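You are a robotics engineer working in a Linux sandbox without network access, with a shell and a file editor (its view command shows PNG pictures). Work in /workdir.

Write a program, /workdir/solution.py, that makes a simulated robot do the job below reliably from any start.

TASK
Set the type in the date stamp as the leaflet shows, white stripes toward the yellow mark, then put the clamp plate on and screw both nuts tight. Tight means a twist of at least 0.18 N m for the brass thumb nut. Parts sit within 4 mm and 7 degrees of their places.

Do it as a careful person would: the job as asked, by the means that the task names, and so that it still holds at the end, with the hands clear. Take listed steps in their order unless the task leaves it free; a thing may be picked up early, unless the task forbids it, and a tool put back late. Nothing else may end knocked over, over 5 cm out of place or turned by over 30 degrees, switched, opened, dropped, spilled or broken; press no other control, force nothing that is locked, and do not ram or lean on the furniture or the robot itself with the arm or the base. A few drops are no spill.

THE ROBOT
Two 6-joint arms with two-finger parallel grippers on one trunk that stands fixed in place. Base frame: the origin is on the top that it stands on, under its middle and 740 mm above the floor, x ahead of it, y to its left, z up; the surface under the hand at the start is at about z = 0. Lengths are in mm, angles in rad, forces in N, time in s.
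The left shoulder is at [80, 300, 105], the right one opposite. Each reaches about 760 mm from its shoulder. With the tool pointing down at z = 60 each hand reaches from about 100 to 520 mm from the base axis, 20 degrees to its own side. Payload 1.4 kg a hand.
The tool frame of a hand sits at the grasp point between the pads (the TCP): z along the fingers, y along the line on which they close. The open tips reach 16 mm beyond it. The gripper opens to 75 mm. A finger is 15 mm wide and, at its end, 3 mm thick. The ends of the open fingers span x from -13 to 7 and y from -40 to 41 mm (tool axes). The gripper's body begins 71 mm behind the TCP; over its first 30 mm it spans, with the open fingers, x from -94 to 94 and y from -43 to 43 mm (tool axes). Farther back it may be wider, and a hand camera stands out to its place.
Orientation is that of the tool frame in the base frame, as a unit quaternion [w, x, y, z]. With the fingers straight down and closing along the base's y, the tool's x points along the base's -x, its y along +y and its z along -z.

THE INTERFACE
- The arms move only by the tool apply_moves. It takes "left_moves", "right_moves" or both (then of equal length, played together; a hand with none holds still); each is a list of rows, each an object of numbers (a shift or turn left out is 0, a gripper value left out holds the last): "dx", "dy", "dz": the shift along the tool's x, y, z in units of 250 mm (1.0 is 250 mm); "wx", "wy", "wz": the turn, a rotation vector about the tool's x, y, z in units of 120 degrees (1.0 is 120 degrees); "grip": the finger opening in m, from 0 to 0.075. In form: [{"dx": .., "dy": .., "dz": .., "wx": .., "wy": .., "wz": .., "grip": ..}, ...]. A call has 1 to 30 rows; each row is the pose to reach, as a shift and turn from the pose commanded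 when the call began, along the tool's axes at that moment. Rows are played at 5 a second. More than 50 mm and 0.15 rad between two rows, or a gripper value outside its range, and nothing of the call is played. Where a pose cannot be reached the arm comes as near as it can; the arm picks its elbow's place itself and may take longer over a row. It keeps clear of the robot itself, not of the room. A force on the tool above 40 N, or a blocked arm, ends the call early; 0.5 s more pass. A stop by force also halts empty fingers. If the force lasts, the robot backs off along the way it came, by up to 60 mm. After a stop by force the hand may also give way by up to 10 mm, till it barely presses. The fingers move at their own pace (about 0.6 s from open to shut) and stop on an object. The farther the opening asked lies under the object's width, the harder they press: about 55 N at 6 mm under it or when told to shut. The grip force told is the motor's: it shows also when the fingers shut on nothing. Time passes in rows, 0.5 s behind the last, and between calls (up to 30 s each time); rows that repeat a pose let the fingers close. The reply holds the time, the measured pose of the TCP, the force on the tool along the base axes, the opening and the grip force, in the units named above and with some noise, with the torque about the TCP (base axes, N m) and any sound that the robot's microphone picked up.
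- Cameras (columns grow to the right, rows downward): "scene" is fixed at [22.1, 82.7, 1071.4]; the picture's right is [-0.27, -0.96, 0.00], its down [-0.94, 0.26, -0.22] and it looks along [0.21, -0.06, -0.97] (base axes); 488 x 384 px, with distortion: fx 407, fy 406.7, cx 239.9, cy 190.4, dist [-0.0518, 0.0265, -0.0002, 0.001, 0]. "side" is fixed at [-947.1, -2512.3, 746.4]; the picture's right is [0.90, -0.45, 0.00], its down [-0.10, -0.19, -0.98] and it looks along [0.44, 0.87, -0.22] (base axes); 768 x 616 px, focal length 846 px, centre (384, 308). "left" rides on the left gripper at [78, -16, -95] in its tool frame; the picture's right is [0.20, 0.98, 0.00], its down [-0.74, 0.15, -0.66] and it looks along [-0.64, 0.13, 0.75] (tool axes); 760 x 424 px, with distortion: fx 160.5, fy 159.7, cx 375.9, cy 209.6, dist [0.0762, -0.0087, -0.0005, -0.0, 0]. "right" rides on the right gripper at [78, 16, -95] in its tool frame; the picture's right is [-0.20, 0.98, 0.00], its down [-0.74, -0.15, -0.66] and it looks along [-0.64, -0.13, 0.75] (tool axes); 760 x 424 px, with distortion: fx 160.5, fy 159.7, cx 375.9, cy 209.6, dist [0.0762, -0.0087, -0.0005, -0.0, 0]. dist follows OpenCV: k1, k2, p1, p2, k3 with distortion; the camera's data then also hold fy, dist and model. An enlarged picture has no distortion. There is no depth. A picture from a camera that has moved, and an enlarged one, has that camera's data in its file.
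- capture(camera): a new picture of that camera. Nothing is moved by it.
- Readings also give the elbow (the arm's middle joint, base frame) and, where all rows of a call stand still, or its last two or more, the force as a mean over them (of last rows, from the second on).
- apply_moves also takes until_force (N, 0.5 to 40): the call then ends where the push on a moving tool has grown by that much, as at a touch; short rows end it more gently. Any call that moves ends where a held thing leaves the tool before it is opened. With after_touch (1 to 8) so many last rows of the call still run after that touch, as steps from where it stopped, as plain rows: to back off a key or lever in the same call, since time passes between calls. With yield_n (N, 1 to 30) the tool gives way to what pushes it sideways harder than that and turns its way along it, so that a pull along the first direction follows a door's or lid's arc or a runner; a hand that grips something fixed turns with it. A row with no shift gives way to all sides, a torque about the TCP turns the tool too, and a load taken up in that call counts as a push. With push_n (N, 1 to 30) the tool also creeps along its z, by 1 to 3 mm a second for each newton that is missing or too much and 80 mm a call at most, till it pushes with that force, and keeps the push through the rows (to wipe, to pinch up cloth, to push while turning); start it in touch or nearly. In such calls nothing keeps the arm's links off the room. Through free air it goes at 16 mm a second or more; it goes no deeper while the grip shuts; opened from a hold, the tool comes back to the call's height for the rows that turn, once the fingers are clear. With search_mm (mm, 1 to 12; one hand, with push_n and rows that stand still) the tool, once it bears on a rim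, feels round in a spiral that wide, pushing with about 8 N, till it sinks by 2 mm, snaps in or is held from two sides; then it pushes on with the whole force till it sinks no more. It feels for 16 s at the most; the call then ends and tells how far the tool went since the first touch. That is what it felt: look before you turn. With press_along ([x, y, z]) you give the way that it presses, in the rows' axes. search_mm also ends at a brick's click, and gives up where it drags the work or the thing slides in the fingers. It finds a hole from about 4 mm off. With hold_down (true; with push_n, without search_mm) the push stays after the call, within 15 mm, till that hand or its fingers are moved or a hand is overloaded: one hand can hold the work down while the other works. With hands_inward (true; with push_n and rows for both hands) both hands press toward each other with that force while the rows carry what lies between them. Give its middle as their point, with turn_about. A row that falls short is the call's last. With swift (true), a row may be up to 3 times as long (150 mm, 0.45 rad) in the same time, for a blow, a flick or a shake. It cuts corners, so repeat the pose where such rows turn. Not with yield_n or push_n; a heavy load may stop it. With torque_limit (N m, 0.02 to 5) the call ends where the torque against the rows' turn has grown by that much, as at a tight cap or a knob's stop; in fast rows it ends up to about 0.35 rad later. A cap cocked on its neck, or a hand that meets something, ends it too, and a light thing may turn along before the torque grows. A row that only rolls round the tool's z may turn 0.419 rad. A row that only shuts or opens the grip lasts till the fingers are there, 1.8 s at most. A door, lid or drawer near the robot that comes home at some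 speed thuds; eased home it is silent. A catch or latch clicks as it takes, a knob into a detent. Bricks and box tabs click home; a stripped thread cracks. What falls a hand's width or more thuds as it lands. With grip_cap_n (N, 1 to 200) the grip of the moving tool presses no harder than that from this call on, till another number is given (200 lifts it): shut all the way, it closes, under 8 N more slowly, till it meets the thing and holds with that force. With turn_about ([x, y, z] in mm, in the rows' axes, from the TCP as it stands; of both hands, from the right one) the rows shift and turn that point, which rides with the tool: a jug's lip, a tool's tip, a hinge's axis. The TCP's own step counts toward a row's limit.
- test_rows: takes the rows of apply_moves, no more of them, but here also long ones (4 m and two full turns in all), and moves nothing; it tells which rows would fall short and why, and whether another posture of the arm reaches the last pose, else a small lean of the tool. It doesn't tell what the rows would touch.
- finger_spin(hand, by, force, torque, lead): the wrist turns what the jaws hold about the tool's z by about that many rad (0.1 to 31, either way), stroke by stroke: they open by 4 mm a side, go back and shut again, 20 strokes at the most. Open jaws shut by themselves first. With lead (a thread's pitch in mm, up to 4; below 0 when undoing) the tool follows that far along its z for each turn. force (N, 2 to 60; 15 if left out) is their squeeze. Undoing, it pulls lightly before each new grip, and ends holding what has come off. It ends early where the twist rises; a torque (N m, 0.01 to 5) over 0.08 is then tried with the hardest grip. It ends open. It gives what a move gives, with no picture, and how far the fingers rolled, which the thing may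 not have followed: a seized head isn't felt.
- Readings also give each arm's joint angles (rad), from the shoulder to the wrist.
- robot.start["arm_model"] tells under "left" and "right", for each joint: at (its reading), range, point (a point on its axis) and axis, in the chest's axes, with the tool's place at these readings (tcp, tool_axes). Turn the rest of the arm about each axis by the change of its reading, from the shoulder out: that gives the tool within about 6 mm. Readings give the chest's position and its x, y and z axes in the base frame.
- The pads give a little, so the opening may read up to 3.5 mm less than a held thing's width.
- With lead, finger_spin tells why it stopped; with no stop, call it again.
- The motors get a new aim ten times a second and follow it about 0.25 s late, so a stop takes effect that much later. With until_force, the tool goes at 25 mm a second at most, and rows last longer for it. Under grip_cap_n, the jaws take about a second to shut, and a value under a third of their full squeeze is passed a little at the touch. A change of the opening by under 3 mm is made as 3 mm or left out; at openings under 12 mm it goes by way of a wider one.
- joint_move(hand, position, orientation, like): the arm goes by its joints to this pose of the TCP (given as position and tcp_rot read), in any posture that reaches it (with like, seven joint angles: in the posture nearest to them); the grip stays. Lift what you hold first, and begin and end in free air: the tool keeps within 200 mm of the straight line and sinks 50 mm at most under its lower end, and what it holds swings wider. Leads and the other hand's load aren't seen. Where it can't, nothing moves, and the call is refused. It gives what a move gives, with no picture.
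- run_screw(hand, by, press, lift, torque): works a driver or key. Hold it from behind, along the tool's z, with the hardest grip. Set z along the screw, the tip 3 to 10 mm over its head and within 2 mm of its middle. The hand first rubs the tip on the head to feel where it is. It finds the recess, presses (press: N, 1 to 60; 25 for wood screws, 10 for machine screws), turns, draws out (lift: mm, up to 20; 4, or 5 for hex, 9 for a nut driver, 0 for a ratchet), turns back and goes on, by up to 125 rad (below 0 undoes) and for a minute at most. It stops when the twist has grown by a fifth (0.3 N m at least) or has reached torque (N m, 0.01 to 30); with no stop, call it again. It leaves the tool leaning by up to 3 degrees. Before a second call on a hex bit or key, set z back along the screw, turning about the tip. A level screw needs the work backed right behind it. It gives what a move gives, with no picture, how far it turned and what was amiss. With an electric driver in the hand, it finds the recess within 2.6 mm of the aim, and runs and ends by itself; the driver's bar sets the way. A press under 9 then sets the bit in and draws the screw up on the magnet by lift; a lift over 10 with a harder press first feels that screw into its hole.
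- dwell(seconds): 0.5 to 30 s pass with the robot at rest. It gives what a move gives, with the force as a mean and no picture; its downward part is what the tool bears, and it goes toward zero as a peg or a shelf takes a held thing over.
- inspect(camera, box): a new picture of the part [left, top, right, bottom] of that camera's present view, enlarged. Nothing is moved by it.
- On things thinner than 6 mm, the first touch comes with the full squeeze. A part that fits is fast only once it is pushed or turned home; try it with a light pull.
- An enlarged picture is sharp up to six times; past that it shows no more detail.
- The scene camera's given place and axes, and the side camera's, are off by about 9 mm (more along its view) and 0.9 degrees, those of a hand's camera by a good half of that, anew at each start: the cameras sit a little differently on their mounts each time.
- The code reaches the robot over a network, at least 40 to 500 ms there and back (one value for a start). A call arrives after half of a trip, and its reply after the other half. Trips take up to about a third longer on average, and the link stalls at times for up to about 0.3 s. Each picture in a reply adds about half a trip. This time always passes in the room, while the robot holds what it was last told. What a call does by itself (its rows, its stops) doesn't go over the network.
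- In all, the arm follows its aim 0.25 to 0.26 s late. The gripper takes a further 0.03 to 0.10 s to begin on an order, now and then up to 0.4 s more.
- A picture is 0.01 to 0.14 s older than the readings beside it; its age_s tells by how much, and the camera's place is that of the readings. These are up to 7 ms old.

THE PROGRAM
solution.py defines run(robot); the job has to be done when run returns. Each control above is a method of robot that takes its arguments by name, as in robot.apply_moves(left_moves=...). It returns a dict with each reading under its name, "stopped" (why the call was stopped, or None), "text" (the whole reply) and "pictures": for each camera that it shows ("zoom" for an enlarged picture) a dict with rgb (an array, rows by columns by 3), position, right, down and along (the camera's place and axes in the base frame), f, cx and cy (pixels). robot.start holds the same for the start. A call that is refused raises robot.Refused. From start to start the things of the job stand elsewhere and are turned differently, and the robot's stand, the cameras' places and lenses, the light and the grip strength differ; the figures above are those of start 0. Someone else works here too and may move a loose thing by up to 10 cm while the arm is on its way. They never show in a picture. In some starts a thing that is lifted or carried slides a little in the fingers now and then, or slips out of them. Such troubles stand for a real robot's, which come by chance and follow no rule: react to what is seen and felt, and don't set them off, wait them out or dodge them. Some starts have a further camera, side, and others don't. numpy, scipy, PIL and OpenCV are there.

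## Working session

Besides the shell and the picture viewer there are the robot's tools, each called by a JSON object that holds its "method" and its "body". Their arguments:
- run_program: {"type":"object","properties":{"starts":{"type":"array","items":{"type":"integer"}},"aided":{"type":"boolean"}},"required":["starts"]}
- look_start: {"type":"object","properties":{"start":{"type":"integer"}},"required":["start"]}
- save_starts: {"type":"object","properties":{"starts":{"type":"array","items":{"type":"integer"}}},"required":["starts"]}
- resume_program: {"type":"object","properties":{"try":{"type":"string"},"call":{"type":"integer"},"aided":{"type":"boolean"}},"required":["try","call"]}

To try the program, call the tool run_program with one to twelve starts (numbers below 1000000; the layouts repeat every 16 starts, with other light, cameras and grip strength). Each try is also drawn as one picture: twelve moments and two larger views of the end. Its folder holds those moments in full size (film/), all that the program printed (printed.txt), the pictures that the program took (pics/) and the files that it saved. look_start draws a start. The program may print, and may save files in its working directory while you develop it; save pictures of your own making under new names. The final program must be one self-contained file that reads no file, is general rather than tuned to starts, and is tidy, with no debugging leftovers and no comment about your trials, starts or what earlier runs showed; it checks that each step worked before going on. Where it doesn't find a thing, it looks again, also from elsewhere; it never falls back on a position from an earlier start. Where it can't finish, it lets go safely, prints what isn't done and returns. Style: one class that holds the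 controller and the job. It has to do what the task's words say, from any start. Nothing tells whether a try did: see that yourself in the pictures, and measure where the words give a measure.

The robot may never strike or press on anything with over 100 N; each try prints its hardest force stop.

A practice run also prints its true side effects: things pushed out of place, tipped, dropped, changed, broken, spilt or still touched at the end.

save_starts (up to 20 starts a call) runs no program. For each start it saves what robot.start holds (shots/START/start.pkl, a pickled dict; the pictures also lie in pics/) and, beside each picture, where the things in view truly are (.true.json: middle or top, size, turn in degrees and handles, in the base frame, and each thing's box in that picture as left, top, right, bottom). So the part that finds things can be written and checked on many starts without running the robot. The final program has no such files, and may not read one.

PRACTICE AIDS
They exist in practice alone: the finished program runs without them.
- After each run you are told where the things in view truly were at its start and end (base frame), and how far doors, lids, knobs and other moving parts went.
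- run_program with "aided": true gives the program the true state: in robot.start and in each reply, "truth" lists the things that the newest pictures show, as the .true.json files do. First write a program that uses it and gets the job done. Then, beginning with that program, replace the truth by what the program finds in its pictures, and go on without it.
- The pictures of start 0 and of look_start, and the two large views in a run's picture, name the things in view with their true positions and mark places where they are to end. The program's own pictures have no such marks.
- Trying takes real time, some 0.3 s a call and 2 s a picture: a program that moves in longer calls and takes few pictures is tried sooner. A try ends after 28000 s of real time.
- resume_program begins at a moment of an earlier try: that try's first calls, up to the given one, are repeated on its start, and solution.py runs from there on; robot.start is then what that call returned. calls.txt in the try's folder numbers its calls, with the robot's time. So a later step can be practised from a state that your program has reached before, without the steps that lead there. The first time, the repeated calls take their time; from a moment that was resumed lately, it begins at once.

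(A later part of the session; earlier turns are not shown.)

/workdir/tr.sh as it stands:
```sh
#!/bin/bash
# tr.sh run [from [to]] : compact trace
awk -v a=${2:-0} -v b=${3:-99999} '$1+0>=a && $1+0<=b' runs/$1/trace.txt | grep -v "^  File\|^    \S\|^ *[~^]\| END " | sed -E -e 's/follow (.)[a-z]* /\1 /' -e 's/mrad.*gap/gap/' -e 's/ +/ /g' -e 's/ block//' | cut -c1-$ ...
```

```bash
cd /workdir && for s in 40 39; do n=$(grep -n "INSTALL blue word" runs/026_start$s/trace.txt | head -1 | cut -d: -f1); awk -v n=$n 'NR>n' runs/026_start$s/trace.txt | grep -v follow | sed -E 's/ +/ /g; s/ block//' | awk '/miss/{next} {print}' | cut -c1-130 | sed -n '14,62p' | grep -v "look "; echo; done; grep -B12 -m1 "PRINT Trouble" runs/026_start40/trace.txt | cut -c1-170;  grep -B12 -m1 "PRINT Trouble" runs/026_start39/trace.txt | cut -c1-170
```

```text
 325 p140 359.9 plan blue word ('left', array([ 5., -0., 31., -180., 0., 0.]), 14)
 325 p140 359.9 > pick blue word
 328 p141 366.6 fit blue word left sup 0.99 share 1.00 surp 0.2 [-0.5 -0.2 0.9 -0.2 0.2 -0.3]
 328 p141 366.6 fit blue word left sup 0.56 share 1.00 surp 1.7 [ 0.9 1.4 -0.9 -0.1 -0.1 0.4]
 328 p141 366.6 fit blue word left sup 0.43 share 1.00 surp 5.2 [ 7.4 0.2 2.6 -0.5 0.3 -0.6]
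 328 p141 366.6 identify blue [210. 73. 12.] blue word [ 209.7 70.9 0. -0. -0.1 -150.3] 2.0
 331 p141 370.7 grip left 0 13.2
 334 p142 373.1 fit blue word left sup 1.00 share 0.49 surp 0.3 [-0.3 -0. -0.2 0.2 -0.5 -0.1]
 334 p142 373.1 hold [ 5.8 0.1 30.3 179.8 0.1 -0.8]
 334 p142 373.1 plan blue word {'seated': np.True_, 'place': array([ 41.5, -15. , 20. , 0. , 0. , 0. ])}
 334 p142 373.1 > insert_block left
 336 p143 375.9 fit holder left sup 1.00 share 0.50 surp 0.2 [ 0.6 -0.7 -0.5 -0.1 -0.1 0.1]
 337 p144 375.9 fit blue word left sup 0.74 share 0.50 surp 14.4 [ 1.5 0.4 -1.2 -0.3 0.8 0.1]
 337 p144 375.9 hold [ 4.3 -0.1 32.3 -179.9 0.2 -0.3]
 340 p145 379.2 fit holder left sup 0.99 share 0.47 surp 0.1 [-0.2 0.2 -0.1 0. 0. 0. ]
 341 p145 380.5 settle left [-0.1 -0.4 0.1] [-0.2 -0.3 -0.3] lag [-5. -4. -4. 5. 8. -4.]
 344 p145 384.4 grip left 23.2 23.0
 346 p146 386.0 fit holder left sup 1.00 share 0.57 surp 0.5 [ 1. 0.1 -0.2 -0. -0.2 -0.2]
 347 p147 386.0 fit blue word left sup 0.92 share 0.30 surp 0.2 [ 0.1 -0.2 0.1 0.2 0. 0.2]
 349 p148 389.4 fit holder right sup 0.91 share 0.50 surp 1.8 [ 1.6 -1.6 2.9 -0.1 0. 0.1]
 350 p149 389.4 fit red day right sup 0.20 share 0.10 surp 0.5 [-0.1 0.1 -0.9 -0.1 0.1 -0. ]
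 351 p150 389.4 fit red month right sup 0.81 share 0.15 surp 19.1 [-0.4 1.1 -6.1 -0.4 -0.2 -0.2]
 352 p151 389.4 fit red year right sup 0.54 share 0.41 surp 9.1 [-1.7 0.8 -4.1 -0. 0.2 0.1]
 353 p152 389.4 fit red word right sup 0.62 share 0.36 surp 10.2 [ 0. 1. -4.9 -0.1 -0.2 0.3]
 354 p153 389.4 fit blue day right sup 0.27 share 0.12 surp 0.7 [ 0. -0.4 1.3 0. -0.4 -0.1]
 355 p154 389.4 fit blue month right sup 0.56 share 0.15 surp 2.9 [ 0.1 1. -3. 0.1 -0.5 -0.2]
 356 p155 389.4 fit blue year right sup 0.71 share 0.26 surp 3.4 [-0.7 1.3 -3.5 0.1 0.1 -0.2]
 357 p156 389.4 fit blue word right sup 0.57 share 0.30 surp 4.2 [ 2.2 0.8 -1.9 -0.1 0.3 0.3]
 357 p156 389.4 > park left
 360 p157 396.2 fit holder right sup 0.99 share 0.53 surp 3.8 [-0.7 -1.7 4.7 -0.7 0.1 0.2]
 361 p158 396.2 fit red day right sup 0.58 share 0.14 surp 0.5 [-1. 0.1 -0.1 -0.2 -0.4 -0. ]
 362 p159 396.2 fit red year right sup 0.52 share 0.42 surp 0.6 [-1.2 0.2 0.3 -0.2 -0.1 0. ]

 424 p196 479.5 fit blue word right sup 0.96 share 0.47 surp 0.0 [ 0. 0. 0. -0. 0. -0.]
 424 p196 479.5 hold [ 4.7 0. 31.5 180. 0.2 0.3]
 427 p197 483.1 fit holder right sup 0.99 share 0.32 surp 0.4 [ 0.3 -0.3 0.3 -0. -0.1 0. ]
 429 p197 485.3 settle right [ 0.4 -0.3 -0.5] [ 0.1 -0.1 -0.1] lag [ 5. -2. 6. -4. -3. 10.]
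 432 p197 488.8 grip right 23.3 23.1
 434 p198 490.3 fit holder right sup 0.90 share 0.51 surp 0.7 [-0.4 1.3 0.3 0.1 0. -0.1]
 435 p199 490.3 fit blue word right sup 0.97 share 0.30 surp 0.6 [-0.5 -0.1 0.2 -0.7 -0.1 -0.1]
 435 p199 490.3 > park right
 438 p200 495.5 fit holder left sup 0.84 share 0.46 surp 1.0 [-0.1 1.7 1.9 0.4 0.1 0. ]
 439 p201 495.5 fit red day left sup 0.30 share 0.11 surp 0.0 [ 0. 0.1 0.2 -0. -0.1 0. ]
 440 p202 495.5 fit red month left sup 0.75 share 0.12 surp 12.5 [ 0.2 -1.8 -5.5 0.3 -0.6 0.3]
 441 p203 495.5 fit red year left sup 0.59 share 0.31 surp 2.9 [-1.4 -1.1 -2. -0. 0.2 -0. ]
 442 p204 495.5 fit red word left sup 0.66 share 0.30 surp 5.3 [-0.4 -1. -3.6 0.2 0.4 -0.1]
 443 p205 495.5 fit blue day left sup 0.18 share 0.12 surp 0.5 [ 0. 0.3 1. -0.2 0.2 -0. ]
 444 p206 495.5 fit blue month left sup 0.57 share 0.14 surp 1.9 [ 0.1 -0.7 -1.9 0.1 -0.8 0.4]
 445 p207 495.5 fit blue year left sup 0.60 share 0.38 surp 1.4 [ 0.4 -0.6 -1.9 -0.1 0.3 0.1]
 446 p208 495.5 fit blue word left sup 0.67 share 0.30 surp 3.3 [-0.3 -1. -2.9 0.1 0.3 -0.2]
 448 p209 500.3 fit holder left sup 0.86 share 0.39 surp 2.3 [-1.7 2.3 4.7 0.4 0.4 0. ]
 449 p210 500.3 fit red day left None
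 450 p211 500.3 fit red year left sup 0.57 share 0.26 surp 9.3 [-1. -1. -4.8 1. -0.3 0.2]
 451 p212 500.3 fit blue day left sup 0.40 share 0.11 surp 0.3 [-0.1 -0. -0.3 0.1 0.9 -0.5]
 452 p213 500.3 fit blue month left sup 0.50 share 0.10 surp 13.4 [-0.1 -1.3 -6.1 1.2 -0.3 0.2]
 453 p214 500.3 fit blue year left sup 0.64 share 0.31 surp 11.0 [ 0.7 -1.5 -6.1 0.5 -0. 0.2]
 455 p215 504.1 fit holder left sup 0.80 share 0.49 surp 0.1 [-0.2 -0.6 -0.5 -0. 0.1 0. ]
 456 p216 504.1 fit red day left sup 0.56 share 0.10 surp 6.1 [-0.2 -0.6 -4.9 0.6 -0.3 0.2]
 457 p217 504.1 fit red year left sup 0.59 share 0.28 surp 6.4 [-2.8 -0.9 -4.1 0.3 -0.4 -0.3]
 458 p218 504.1 fit blue day left sup 0.40 share 0.10 surp 0.1 [-0.1 -0. -0.1 0. 0.7 -0.3]

  77 p66    47.8    identify brass [531. 297.  12.] nut 2 [531.7 301.3   0.   -0.    0.   -0. ] 0
  77 p66    47.8    look right nut 2 True [531.7 301.3   0.   -0.    0.   -0. ] facing 0
  77 p66    47.8  > park right
  79 p66    56.7     follow right [ 270.9 -267.4  177.2] err [-0.5  0.6 -2.3] mrad [ 3.  1.  8. -4. -3. 11.] [0 1 1 0 0 1] gap 20.0 F [-0.9, 1.8, 0.1] M -0.07
  79 p66    56.7  > check_type
  79 p66    56.7 INSTALL red day block call 79 offsets [array([ 1.1,  0. ,  0. , -0.5, -0.4,  1.3]), array([ 1.4, -0.2, -0.3, -3.6, -1. , -0.9])]
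  79 p66    56.7  plan red day block ('right', array([ -6.6,  -0. ,  29.8,   0. , 168. ,  -0. ]), 14)
  79 p66    56.7  > pick red day block
  80 p66    58.8     follow right [ 269.8 -140.9   69.5] err [-1.  -0.1 -1.1] mrad [ 2.  1.  4. -2. -1. -2.] [1 1 1 0 0 1] gap 30.0 F [0.9, -1.4, 2.4] M 0.06
  81 p67    58.8    identify red [ 261. -200.   12.] None None None
  81 p67    58.8     fit red day block right sup 0.00 share 1.00 surp 0.0 [ 0.  0.  0. -0.  0. -0.]
  81 p67    58.8    look right red day block False [ 285.  -146.4   -0.2   -0.    -0.   -21.2] facing 2.0
  81 p67    58.8 PRINT Trouble: the red day block isn't where it was.
 186 p133  157.6     follow left [203.3  65.8  37.4] err [-0.6 -0.3 -1. ] mrad [-2.  4. -0. -0.  0. -2.] [1 1 1 0 1 1] gap 12.9 F [0.2, -1.0, 1.0] M 0.01
 187 p133  158.7     follow left [203.1  66.9  31.8] err [-1.6  0.4  2.1] mrad [-4. -4. -4. 12.  0. -2.] [1 1 1 0 1 1] gap 12.9 F [-1.5, -0.4, 4.4] M 0.07
 188 p133  159.8     grip left 25.9 25.8
 189 p133  161.3     follow left [198.5  62.7  72.6] err [1.  0.6 1. ] mrad [ 4.  3. -7.  9.  1. -0.] [0 0 0 1 1 0] gap 25.8 F [1.2, -0.3, -1.7] M -0.06
 189 p133  161.3  plan red month block ('right', array([   6.6,   -0. ,   29.8, -179. ,    0. ,   18.8]), 14)
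 189 p133  161.3  > pick red month block
 189 p133  161.3  > park left
 190 p133  163.6     follow left [272.3 299.5 179.2] err [-1.5 -0.5 -0.4] mrad [ -3. -18.  15. -10.   1.  -4.] [1 0 0 1 0 1] gap 25.8 F [-2.6, -0.5, -5.1] M 0.08
 191 p133  166.3     follow right [195.2  62.6  72.3] err [-1.6  0.2  1.4] mrad [  2. -10.   8.  -6.   3.   7.] [1 1 0 0 0 1] gap 30.3 F [-1.2, -4.1, -1.2] M 0.07
 192 p134  166.3    identify red [254.  85.  12.] None None None
 192 p134  166.3     fit red month block right sup 0.00 share 1.00 surp 0.0 [-0.  0.  0.  0. -0. -0.]
 192 p134  166.3    look right red month block False [ 210.   70.    0.   -0.   -0. -150.] facing 2.0
 192 p134  166.3 PRINT Trouble: the red month block isn't where it was.
```

```bash
cd /workdir && W=150 ./tr.sh 026_start45 | tail -42
```

```text
 43 p36 29.7 r [ 163.9 -117.1 180.9] err [-2.5 -2.6 1.3] gap 75.1 F [2.0, 0.0, -0.4] M 0.1
 43 p36 29.7 > discover scene
 45 p38 29.7 fit nut 2 scene sup 0.70 share 1.00 surp 0.4 [ 0.1 -0.9 -6.1 -0.1 0. 0. ]
 45 p38 29.7 fit nut 2 scene sup 0.45 share 1.00 surp 1.9 [16.3 0.1 4. -0. 0.1 -0. ]
 45 p38 29.7 identify brass [44. 88. 12.] None None None
 50 p43 29.7 fit nut 2 scene sup 0.67 share 1.00 surp 0.4 [ 0.1 0.6 -5.3 0.1 -0.1 0. ]
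 50 p43 29.7 fit nut 2 scene sup 0.41 share 1.00 surp 1.8 [15.5 0.1 3.9 0.5 0. -0. ]
 50 p43 29.7 identify brass [44. 88. 12.] None None None
 50 p43 29.7 > discover left
 52 p45 29.7 fit red day left sup 0.87 share 1.00 surp 1.0 [-1. 3.1 2.2 -0.2 0.2 3.9]
 52 p45 29.7 fit red day left sup 0.60 share 1.00 surp 1.6 [-2.1 -6.1 -4.8 -0.1 0.3 -3.9]
 52 p45 29.7 fit red month left sup 0.79 share 0.55 surp 11.4 [-42.7 -5.3 -29.3 0. -0.2 -2.7]
 52 p45 29.7 identify red [455. 128. 12.] red day [458.5 142.7 -0.1 -0.1 -0.1 43. ] 2.0
 52 p45 29.7 > discover right
 53 p46 29.7 > park left 0.3924009487063249
 54 p46 36.5 l [250.3 207.1 180.5] err [-2.2 0.1 1. ] gap 75.1 F [1.7, 0.6, 2.9] M -0.06
 54 p46 36.5 > park right 0.35953728951019337
 55 p46 38.3 r [ 254.7 -209.5 181.2] err [ 2.2 -2.5 1.6] gap 75.1 F [-3.5, 0.4, -3.3] M -0.09
 55 p46 38.3 > discover scene
 57 p48 38.3 fit nut 2 scene sup 0.68 share 1.00 surp 0.4 [-0.4 -0.1 -4.3 0. 0.1 0. ]
 57 p48 38.3 fit nut 2 scene sup 0.38 share 1.00 surp 1.1 [ 8. 0. 2.1 -0.3 0.1 -0. ]
 57 p48 38.3 identify brass [46. 86. 12.] None None None
 62 p53 38.3 fit nut 2 scene sup 0.66 share 1.00 surp 0.4 [ 0.2 -0.1 -3.7 -0.1 -0. 0. ]
 62 p53 38.3 fit nut 2 scene sup 0.38 share 1.00 surp 1.0 [ 7.8 0. 2.1 0. 0.1 -0. ]
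 62 p53 38.3 identify brass [46. 86. 12.] None None None
 62 p53 38.3 > discover left
 63 p54 38.3 > discover right
 65 p55 44.1 r [ 165.3 -221.2 97.9] err [-0.7 0.1 0.3] gap 75.1 F [2.0, -0.3, 1.1] M 0.02
 65 p55 44.1 > discover right
 67 p56 46.9 l [246.4 104.4 146. ] err [-1.4 1.9 -1.6] gap 75.1 F [0.1, 2.8, -0.6] M 0.0
 67 p56 46.9 > discover left
 69 p58 46.9 fit nut 2 left sup 0.64 share 1.00 surp 1.3 [-2.9 6.2 7.5 -0.3 -0. -0. ]
 69 p58 46.9 fit nut 2 left sup 0.61 share 1.00 surp 1.2 [-5.3 -0.1 4.9 -2. -0.5 -0. ]
 69 p58 46.9 identify brass [39. 89. 12.] None None None
 69 p58 46.9 PRINT Giving up: there is no place to look from.
 69 p58 46.9 > recover left
 69 p58 46.9 > park left
 70 p58 51.5 l [273.7 299.5 181. ] err [-0.1 -0.5 1.4] gap 75.1 F [-0.9, -1.3, -2.4] M -0.05
 70 p58 51.5 > recover right
 70 p58 51.5 > park right
 71 p58 53.7 r [ 253.2 -207. 182.6] err [0.7 0. 3. ] gap 75.1 F [1.4, 2.3, 1.8] M -0.07
 71 p58 53.7 PRINT Not done: red day, red month block, red year block, red word block, blue day block, blue month block, blue year block, blue word bl
```

```bash
cd /workdir && wc -l src/*.py && cat src/a_math.py
```

```text
   323 src/a_math.py
   638 src/b_see.py
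   357 src/c_move.py
   471 src/d_job.py
   108 src/z_debug.py
  1897 total
"""Set the type in the date stamp, put the clamp plate on and screw both nuts tight.

One Kalman filter holds the poses of the parts together with the errors of the cameras and of the
joint readings; it is fed by fitting the parts' outlines to enlarged pictures.  A small planner
chooses hand and grasp, and sets a part down to take it anew where no single grasp will do.
Lengths are in mm, angles in rad, and poses are 4 x 4 matrices.
"""
import itertools
from types import SimpleNamespace as Record

import cv2
import numpy as np
from numpy.linalg import inv, norm
from scipy.spatial import ConvexHull
from scipy.spatial.transform import Rotation

X, Y, Z = np.eye(3)
SAME = np.eye(4)


# ---------------------------------------------------------------------------------- geometry

def pose(shift=(0, 0, 0), turn=(0, 0, 0)):
    result = np.eye(4)
    result[:3, :3] = cv2.Rodrigues(np.array(turn, float))[0]
    result[:3, 3] = shift
    return result


def moved(frame, step):
    """The frame after a step (shift, rotation vector) along its own axes."""
    return frame @ pose(step[:3], step[3:])


def between(first, second):
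    """The step that takes one frame to another."""
    change = inv(first) @ second
    return np.r_[change[:3, 3], Rotation.from_matrix(change[:3, :3]).as_rotvec()]


def adjoint(local):
    """The matrix that turns a small step of a frame into that of a frame riding on it."""
    result = np.kron(np.eye(2), local[:3, :3].T)
    result[:3, 3:] = local[:3, :3].T @ np.cross(local[:3, 3], np.eye(3))
    return result


def carry(frame, points):
    return np.asarray(points) @ np.swapaxes(frame[..., :3, :3], -1, -2) + frame[..., None, :3, 3]


def unit(vectors):
    return vectors / norm(vectors, axis=-1, keepdims=True)


def spins(count):
    return np.array([pose(turn=2 * np.pi * k / count * Z) for k in range(count)])


def box(xs, ys, zs):
    return np.array(list(itertools.product(xs, ys, zs)), float)


def rectangle(xs, ys, z):
    return box(xs, ys, [z])[[0, 1, 3, 2]]


def ring(radius, height, count=24):
    return carry(spins(count), [[radius, 0, height]])[:, 0]


def solid(points):
    """The planes (outward normal, offset) that bound the convex hull of the points."""
    return np.unique(ConvexHull(points).equations.round(5), axis=0)


def entry(planes, eye, points, margin=0.0):
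    """Where rays from the eye enter a solid: 1 at the points, infinite where they miss it."""
    gap = margin - planes @ np.r_[eye, 1]
    rate = (points - eye) @ planes[:, :3].T + 1e-9
    first = np.where(rate < 0, gap / rate, 0).max(-1)
    last = np.where(rate > 0, gap / rate, np.inf).min(-1)
    return np.where(first < last, first, np.inf)


# --------------------------------------------------------------------------------- the robot

UPPER_ARM, FOREARM, WRIST, HAND, OFFSET = 264.0, (245.0, 0.0, 60.0), 73.95, 166.3, 44.0
LINKS = [((0, 0, 0), Z), ((20, 0, 0), Y), ((0, 0, UPPER_ARM), Y), (FOREARM, Y),
         ((WRIST, 0, 0), Z), ((0, 0, 0), X)]
FLANGE = pose((HAND, 0, -OFFSET), np.pi / 2 * Y)
DOWN = pose(turn=np.pi * Y)
JOINT_ZERO = np.array([0, 0, np.pi / 2, 0, np.pi / 2, 0])
JOINT_SIGNS = {"left": (-1, 1, 1, 1, 1, -1), "right": (1, 1, 1, 1, -1, 1)}
# First guess of reading minus command for falling and for rising joints; refined as the arm moves.
JOINT_LAG = 1e-3 * np.array([[4, 13, 11, 9, 7, 6], [-4, -9, -9, -7, -6, -6]])
FOLDED, RAISED = np.array([[0, -0.35, 0.32, 1.25, 0, 0], [0, -0.35, -0.35, 1.3, 0, 0]])
# A finger's cross sections: z, least and greatest x, thickness.
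FINGER = [(16, -5.5, 5.1, 2.9), (13.6, -8.3, 5.15, 3.3), (-9, -25.7, 5.7, 7), (-50, -58, 10, 21),
          (-71, -90, 10, 21)]


def arm_frames(base, joints):
    """The frames of the six joints and of the tool, for one posture or many."""
    joints = np.asarray(joints)
    frames = [base]
    for k, (offset, axis) in enumerate(LINKS):
        angle = joints[..., k, None, None]
        cross = np.pad(np.cross(np.eye(3), axis), (0, 1))
        frames.append(frames[-1] @ (pose(offset) + np.sin(angle) * cross
                                    + (1 - np.cos(angle)) * (cross @ cross)))
    return frames[1:] + [frames[-1] @ FLANGE]


def arm_joints(base, tool):
    """The elbow-up posture for one tool pose or many; NaN beyond the arm's length."""
    along, across = tool[..., :3, 2], tool[..., :3, 0]
    centre = tool[..., :3, 3] - HAND * along - OFFSET * across - base[:3, 3]
    swing = np.arctan2(centre[..., 1], centre[..., 0])
    ahead = np.stack([np.cos(swing), np.sin(swing), 0 * swing], -1)
    aside = np.cross(Z, ahead)
    bend = np.arcsin(np.clip((along * aside).sum(-1), -1, 1))
    pitch = np.arctan2(-along[..., 2], (along * ahead).sum(-1))
    out = norm(centre[..., :2], axis=-1) - LINKS[1][0][0] - WRIST * np.cos(pitch)
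    up = centre[..., 2] + WRIST * np.sin(pitch)
    span = np.hypot(out, up)
    cosine = (UPPER_ARM ** 2 + span ** 2 - norm(FOREARM) ** 2) / (2 * UPPER_ARM * span)
    shoulder = np.arctan2(out, up) - np.arccos(np.where(abs(cosine) < 1, cosine, np.nan))
    forearm = np.arctan2(FOREARM[2], FOREARM[0]) - np.arctan2(
        up - UPPER_ARM * np.cos(shoulder), out - UPPER_ARM * np.sin(shoulder))
    below = -np.sin(pitch)[..., None] * ahead - np.cos(pitch)[..., None] * Z
    roll = np.arctan2((across * np.cross(along, below)).sum(-1), (across * below).sum(-1))
    return np.stack([swing, shoulder, forearm - shoulder, pitch - forearm, bend, roll], -1)


def finger_points(sections, side, gap):
    return np.vstack([box((back, front), side * (gap / 2 + np.array([0, thick])), [z])
                      for z, back, front, thick in sections])


def hand_spheres(side, gap):
    """Spheres (x, y, z, radius) in the tool frame that cover fingers, gripper and camera."""
    finger = [(3.5, 14.5, 1.5), (-4.5, 14.5, 1.5), (3, 7, 2.7), (-4, 7, 2.7), (-11, 7, 2.7),
              (2, -4, 4), (-8, -4, 4), (-18, -4, 4), (1, -19, 7), (-13, -19, 7), (-27, -19, 7),
              (0, -38, 11), (-20, -38, 11), (-40, -38, 11), (-4, -58, 14), (-34, -58, 14),
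              (-64, -60, 14)]
    spheres = [(x, s * (gap / 2 + 0.8 * r), z, r) for s in (-1, 1) for x, z, r in finger]
    spheres += [(x, y, -90, 23) for x in (-74, -44, -12) for y in (-24, 24)]
    spheres += [(-OFFSET, 0, -128, 40), (10, -8 * side, -132, 16), (45, -12 * side, -118, 16),
                (80, -16 * side, -97, 20)]
    return np.array(spheres)


# --------------------------------------------------------------------------------- the parts

SLOT_FLOOR, HOLDER_TOP, STUD_TOP, STUD_X, SLOT_Y = 20.0, 30.0, 47.0, 104.5, 15.0
BLOCK_HEIGHT, PLATE_THICKNESS, NUT_HEIGHT = 33.0, 8.0, 14.0
# A nut takes the thread this high over the plate. The twist (N m) that it is given is twice the
# 0.18 asked, as the torque is reckoned from the motors.
THREAD_LENGTH, THREAD_PITCH, NUT_TWIST = 6.0, 1.0, 0.36
# The leaflet's steps: the red row away from the yellow mark, then the blue one, each from the
# left as seen from the mark.
ROWS = {"red": SLOT_Y, "blue": -SLOT_Y}
BLOCK_LENGTHS = {"year": 36, "month": 28, "day": 19, "word": 46}
# The short blocks go in first, while there is room beside them for the fingers.
SETTING_ORDER = ("day", "month", "year", "word")
# For each kind of edge: the mix of red, green and blue that drops across it from inside to
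# outside, and how large a drop is a clear one, as a share of the picture's brightness.
EDGE_KINDS = {"red": ((1, -1.15, 0), 0.15), "blue": ((-1, 0, 1), 0.15),
              "brass": ((0.5, 0.5, -1.25), 0.15), "dark": ((-0.33, -0.33, -0.33), 0.25),
              "hollow": ((-0.33, -0.33, -0.33), 0.07), "rim": ((0.33, 0.33, 0.33), 0.1),
              "crease": ((0.33, 0.33, 0.33), 0.1), "steel": ((0.33, 0.33, 0.33), 0.15)}


def tints(rgb, level):
    """For each colour of the parts, where the pixels have it."""
    red, green, blue = np.moveaxis(np.log(rgb + 8), -1, 0)
    return {"red": (red - green > 0.45) & (green - blue < 0.45), "blue": blue - red > 0.25,
            "brass": (green - blue > 0.7) & (red - green < 0.7),
            "dark": rgb.mean(-1) < 0.65 * level}


def hull_edges(points, kind):
    """Edges of a convex body; each is in outline where just one of its faces is seen."""
    hull = ConvexHull(points)
    faces = hull.equations
    return [(*points[np.delete(hull.simplices[i], k)], faces[i], faces[j],
             faces[i, :3] + faces[j, :3], kind)
            for i, others in enumerate(hull.neighbors) for k, j in enumerate(others)
            if i < j and faces[i, :3] @ faces[j, :3] < 0.999]


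def upper_edges(points, kind):
    """The same without the edges of the underside."""
    return [edge for edge in hull_edges(points, kind) if max(edge[0][2], edge[1][2]) > points[:, 2].min()]


def flat_edges(corners, kind):
    """Edges of a polygon that lies in a top face."""
    top, never = np.r_[Z, -corners[0, 2]], np.array([0, 0, 0, -1])
    return [(a, b, top, never, (a + b) / 2 - corners.mean(0), kind)
            for a, b in zip(corners, np.roll(corners, 1, 0))]


def make_shape(colour, bodies, edges, spacing, rounding=0.0):
    """A union of convex bodies with points along its edges."""
    samples = []
    for a, b, *rest in edges:
        count = max(1, round(norm(b - a) / spacing))
        samples += [(a + (b - a) * (k + 0.5) / count, (b - a) / count, *rest) for k in range(count)]
    point, stride, face, other_face, outward, kind = map(np.array, zip(*samples))
    corners = np.vstack(bodies)
    low, high = corners.min(0) - rounding, corners.max(0) + rounding
    return Record(colour=colour, corners=corners, rounding=rounding, top=bodies[0][:, 2].max(),
                  centre=(low + high) / 2, radius=norm(high - low) / 2,
                  solids=[solid(body) - [0, 0, 0, rounding] for body in bodies],
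                  bounds=solid(corners) - [0, 0, 0, rounding], point=point, stride=stride,
                  face=face, other_face=other_face, outward=outward, kind=kind,
                  grasps=[], rests=[SAME], twins=SAME[None], mark=None)


def make_grasps(closing, width, point, pinch, leans):
    """Grasps that put the tool's point `pinch` on `point`, leaning about the closing line."""
    return [Record(tool=pose(point, turn * Z) @ pose(turn=np.radians(lean) * Y) @ DOWN
                   @ pose(-np.array(pinch)), width=width)
            for turn in closing for lean in leans]


def block_shape(colour, length):
    inner = np.array([-1, 1]) * (length / 2 - 0.8)
    bodies = [box(inner, (-8.2, 8.2), (0.8, 9.2)), box(inner, (-6.2, 6.2), (0.8, BLOCK_HEIGHT - 0.8))]
    shape = make_shape(colour, bodies, [e for b in bodies for e in hull_edges(b, colour)], 1.6, 0.8)
    leans = (0, -12, 12, 24, 34, 42, 48, -24, -42, 66, -66, 132, -132, 156, -156, 180)
    shape.grasps = (make_grasps((0, np.pi), 14, (0, 0, 23), (-5, 0, 8), leans)
                    + make_grasps((np.pi / 2, -np.pi / 2), length, (0, 0, 17), (0, 0, 13), leans))
    lying = [(1.66 * X), (-1.66 * X), (np.pi / 2 * Y), (-np.pi / 2 * Y), (np.pi * X)]
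    for turn in lying:
        points = carry(pose(turn=turn), shape.corners)
        shape.rests.append(pose((*-points.mean(0)[:2], 0.8 - points[:, 2].min()), turn))
    shape.mark = Record(y=7.1, half=0.3 * length, z=23, plain=14, height=4.5, mix=(0, 1, 0))
    return shape


def nut_shape():
    """A knurled wheel on a hub; the wheel's lower rim lies in shadow and gives no clear edge."""
    wheel = np.vstack([ring(12.8, 4), ring(12.8, NUT_HEIGHT - 2), ring(12.3, NUT_HEIGHT)])
    hub = np.vstack([ring(7, 0, 8), ring(7, 4, 8)])
    edges = upper_edges(wheel, "brass")
    edges += flat_edges(ring(3.3, NUT_HEIGHT, 12), "crease") + flat_edges(ring(12.3, NUT_HEIGHT), "crease")
    shape = make_shape("brass", [wheel, hub], edges, 2)
    shape.grasps = make_grasps([0], 26, (0, 0, 7), (0, 0, 12), (0, -12, 12, 24, 34, 42, 48, -24, -42))
    shape.rests.append(pose((0, 0, 12.8), np.pi / 2 * Y) @ pose(-7 * Z))
    shape.twins = spins(24)
    return shape


def plate_shape(seated=False):
    """A frame with two windows; once it is seated, the type fills them and only its rim shows."""
    spans = [((-122, -66), (-29, 29)), ((66, 122), (-29, 29)), ((-122, 122), (-29, -22.75)),
             ((-122, 122), (22.75, 29)), ((-122, 122), (-7.25, 7.25))]
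    bodies = [box(*np.array([xs, ys, (0, PLATE_THICKNESS)]) + (1, -1)) for xs, ys in spans]
    edges = [edge for body in bodies for edge in hull_edges(body, "dark")]
    if seated:
        edges = upper_edges(np.vstack(bodies), "dark")
        edges += flat_edges(rectangle((-121, 121), (-28, 28), PLATE_THICKNESS - 1), "crease")
    shape = make_shape("dark", bodies, edges, 3, 1.0)
    shape.grasps = make_grasps([0], 58, (0, 0, 1.5), (0, 0, 16), (0, -10, 10, 20, -20, 30))
    shape.twins = spins(2)
    return shape


def holder_shape():
    edges = flat_edges(rectangle((-122, 122), (-31, 31), HOLDER_TOP), "rim")
    for y in ROWS.values():
        edges += flat_edges(rectangle((-66, 66), (y - 9.8, y + 9.8), HOLDER_TOP), "hollow")
    studs = [box((x - 3, x + 3), (-3, 3), (HOLDER_TOP, STUD_TOP)) for x in (-STUD_X, STUD_X)]
    shape = make_shape("grey", [box((-122, 122), (-31, 31), (0, HOLDER_TOP)), *studs], edges, 3)
    shape.grasps = make_grasps((0, np.pi), 62, (0, 0, 8), (-3, 0, 16), (0, -12, 12, 24))
    shape.mark = Record(y=31.3, half=52, z=12, plain=26, height=10, mix=(0, 1, -1))
    return shape


def stud_shape():
    """What shows of a stud above the clamp plate."""
    body = np.vstack([ring(3, HOLDER_TOP + PLATE_THICKNESS, 12), ring(3, STUD_TOP - 0.8, 12),
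                      ring(2.2, STUD_TOP, 12)])
    return make_shape("steel", [body], hull_edges(body, "steel"), 0.5)


def fingertip_shape(gap):
    bodies = [finger_points(FINGER[:3], side, gap) for side in (-1, 1)]
    edges = [e for b in bodies for e in hull_edges(b, "dark") if max(e[0][2], e[1][2]) > 0]
    return make_shape("dark", bodies, edges, 0.8)


def lattice(xs, ys, z, weights):
    """Template points for a search: x, y, z and the weights of greyness and of darkness."""
    return [(x, y, z, *weights) for x in xs for y in ys]


def slab_template(z, weights):
    xs = np.linspace(-112, 112, 9)
    against = -0.9 * np.array(weights)
    return np.array(lattice(xs, (-24, 0, 24), z, weights) + lattice(xs, (-42, 42), z, against)
                    + lattice((-134, 134), np.linspace(-24, 24, 5), z, against))


def leaflet_template():
    """A pale sheet that slopes up from the table, with rows of dark pictures on it."""
    xs = np.linspace(-190, 190, 11)
    rows = [(xs, z, (0.5, -0.5)) for z in (18, 96, 140)]
    rows += [(xs, 208, (0.5, 0)), ((-70, -40, -10, 20, 85, 115, 145, 175), 60, (0, 1.6)),
             ((125, 155, 185), 178, (0, 1.2))]
    sheet = [point for row, z, weights in rows for point in lattice(row, [0.59 * z - 96], z, weights)]
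    return np.array(sheet + lattice(xs, [-114], 0, (-1.4, 0))
                    + lattice((-232, 232), (-95, -70), 0, (-1.6, 0)))


LEAFLET = np.vstack([box((-210, 210), (-97, 97), [0]), box((-210, 210), (55, 70), [266])])
POLE_FOOT = np.vstack([ring(50, 0, 12), ring(50, 90, 12)])
POLE = np.vstack([ring(32, 90, 8), ring(26, 750, 8) - 80 * X])
```

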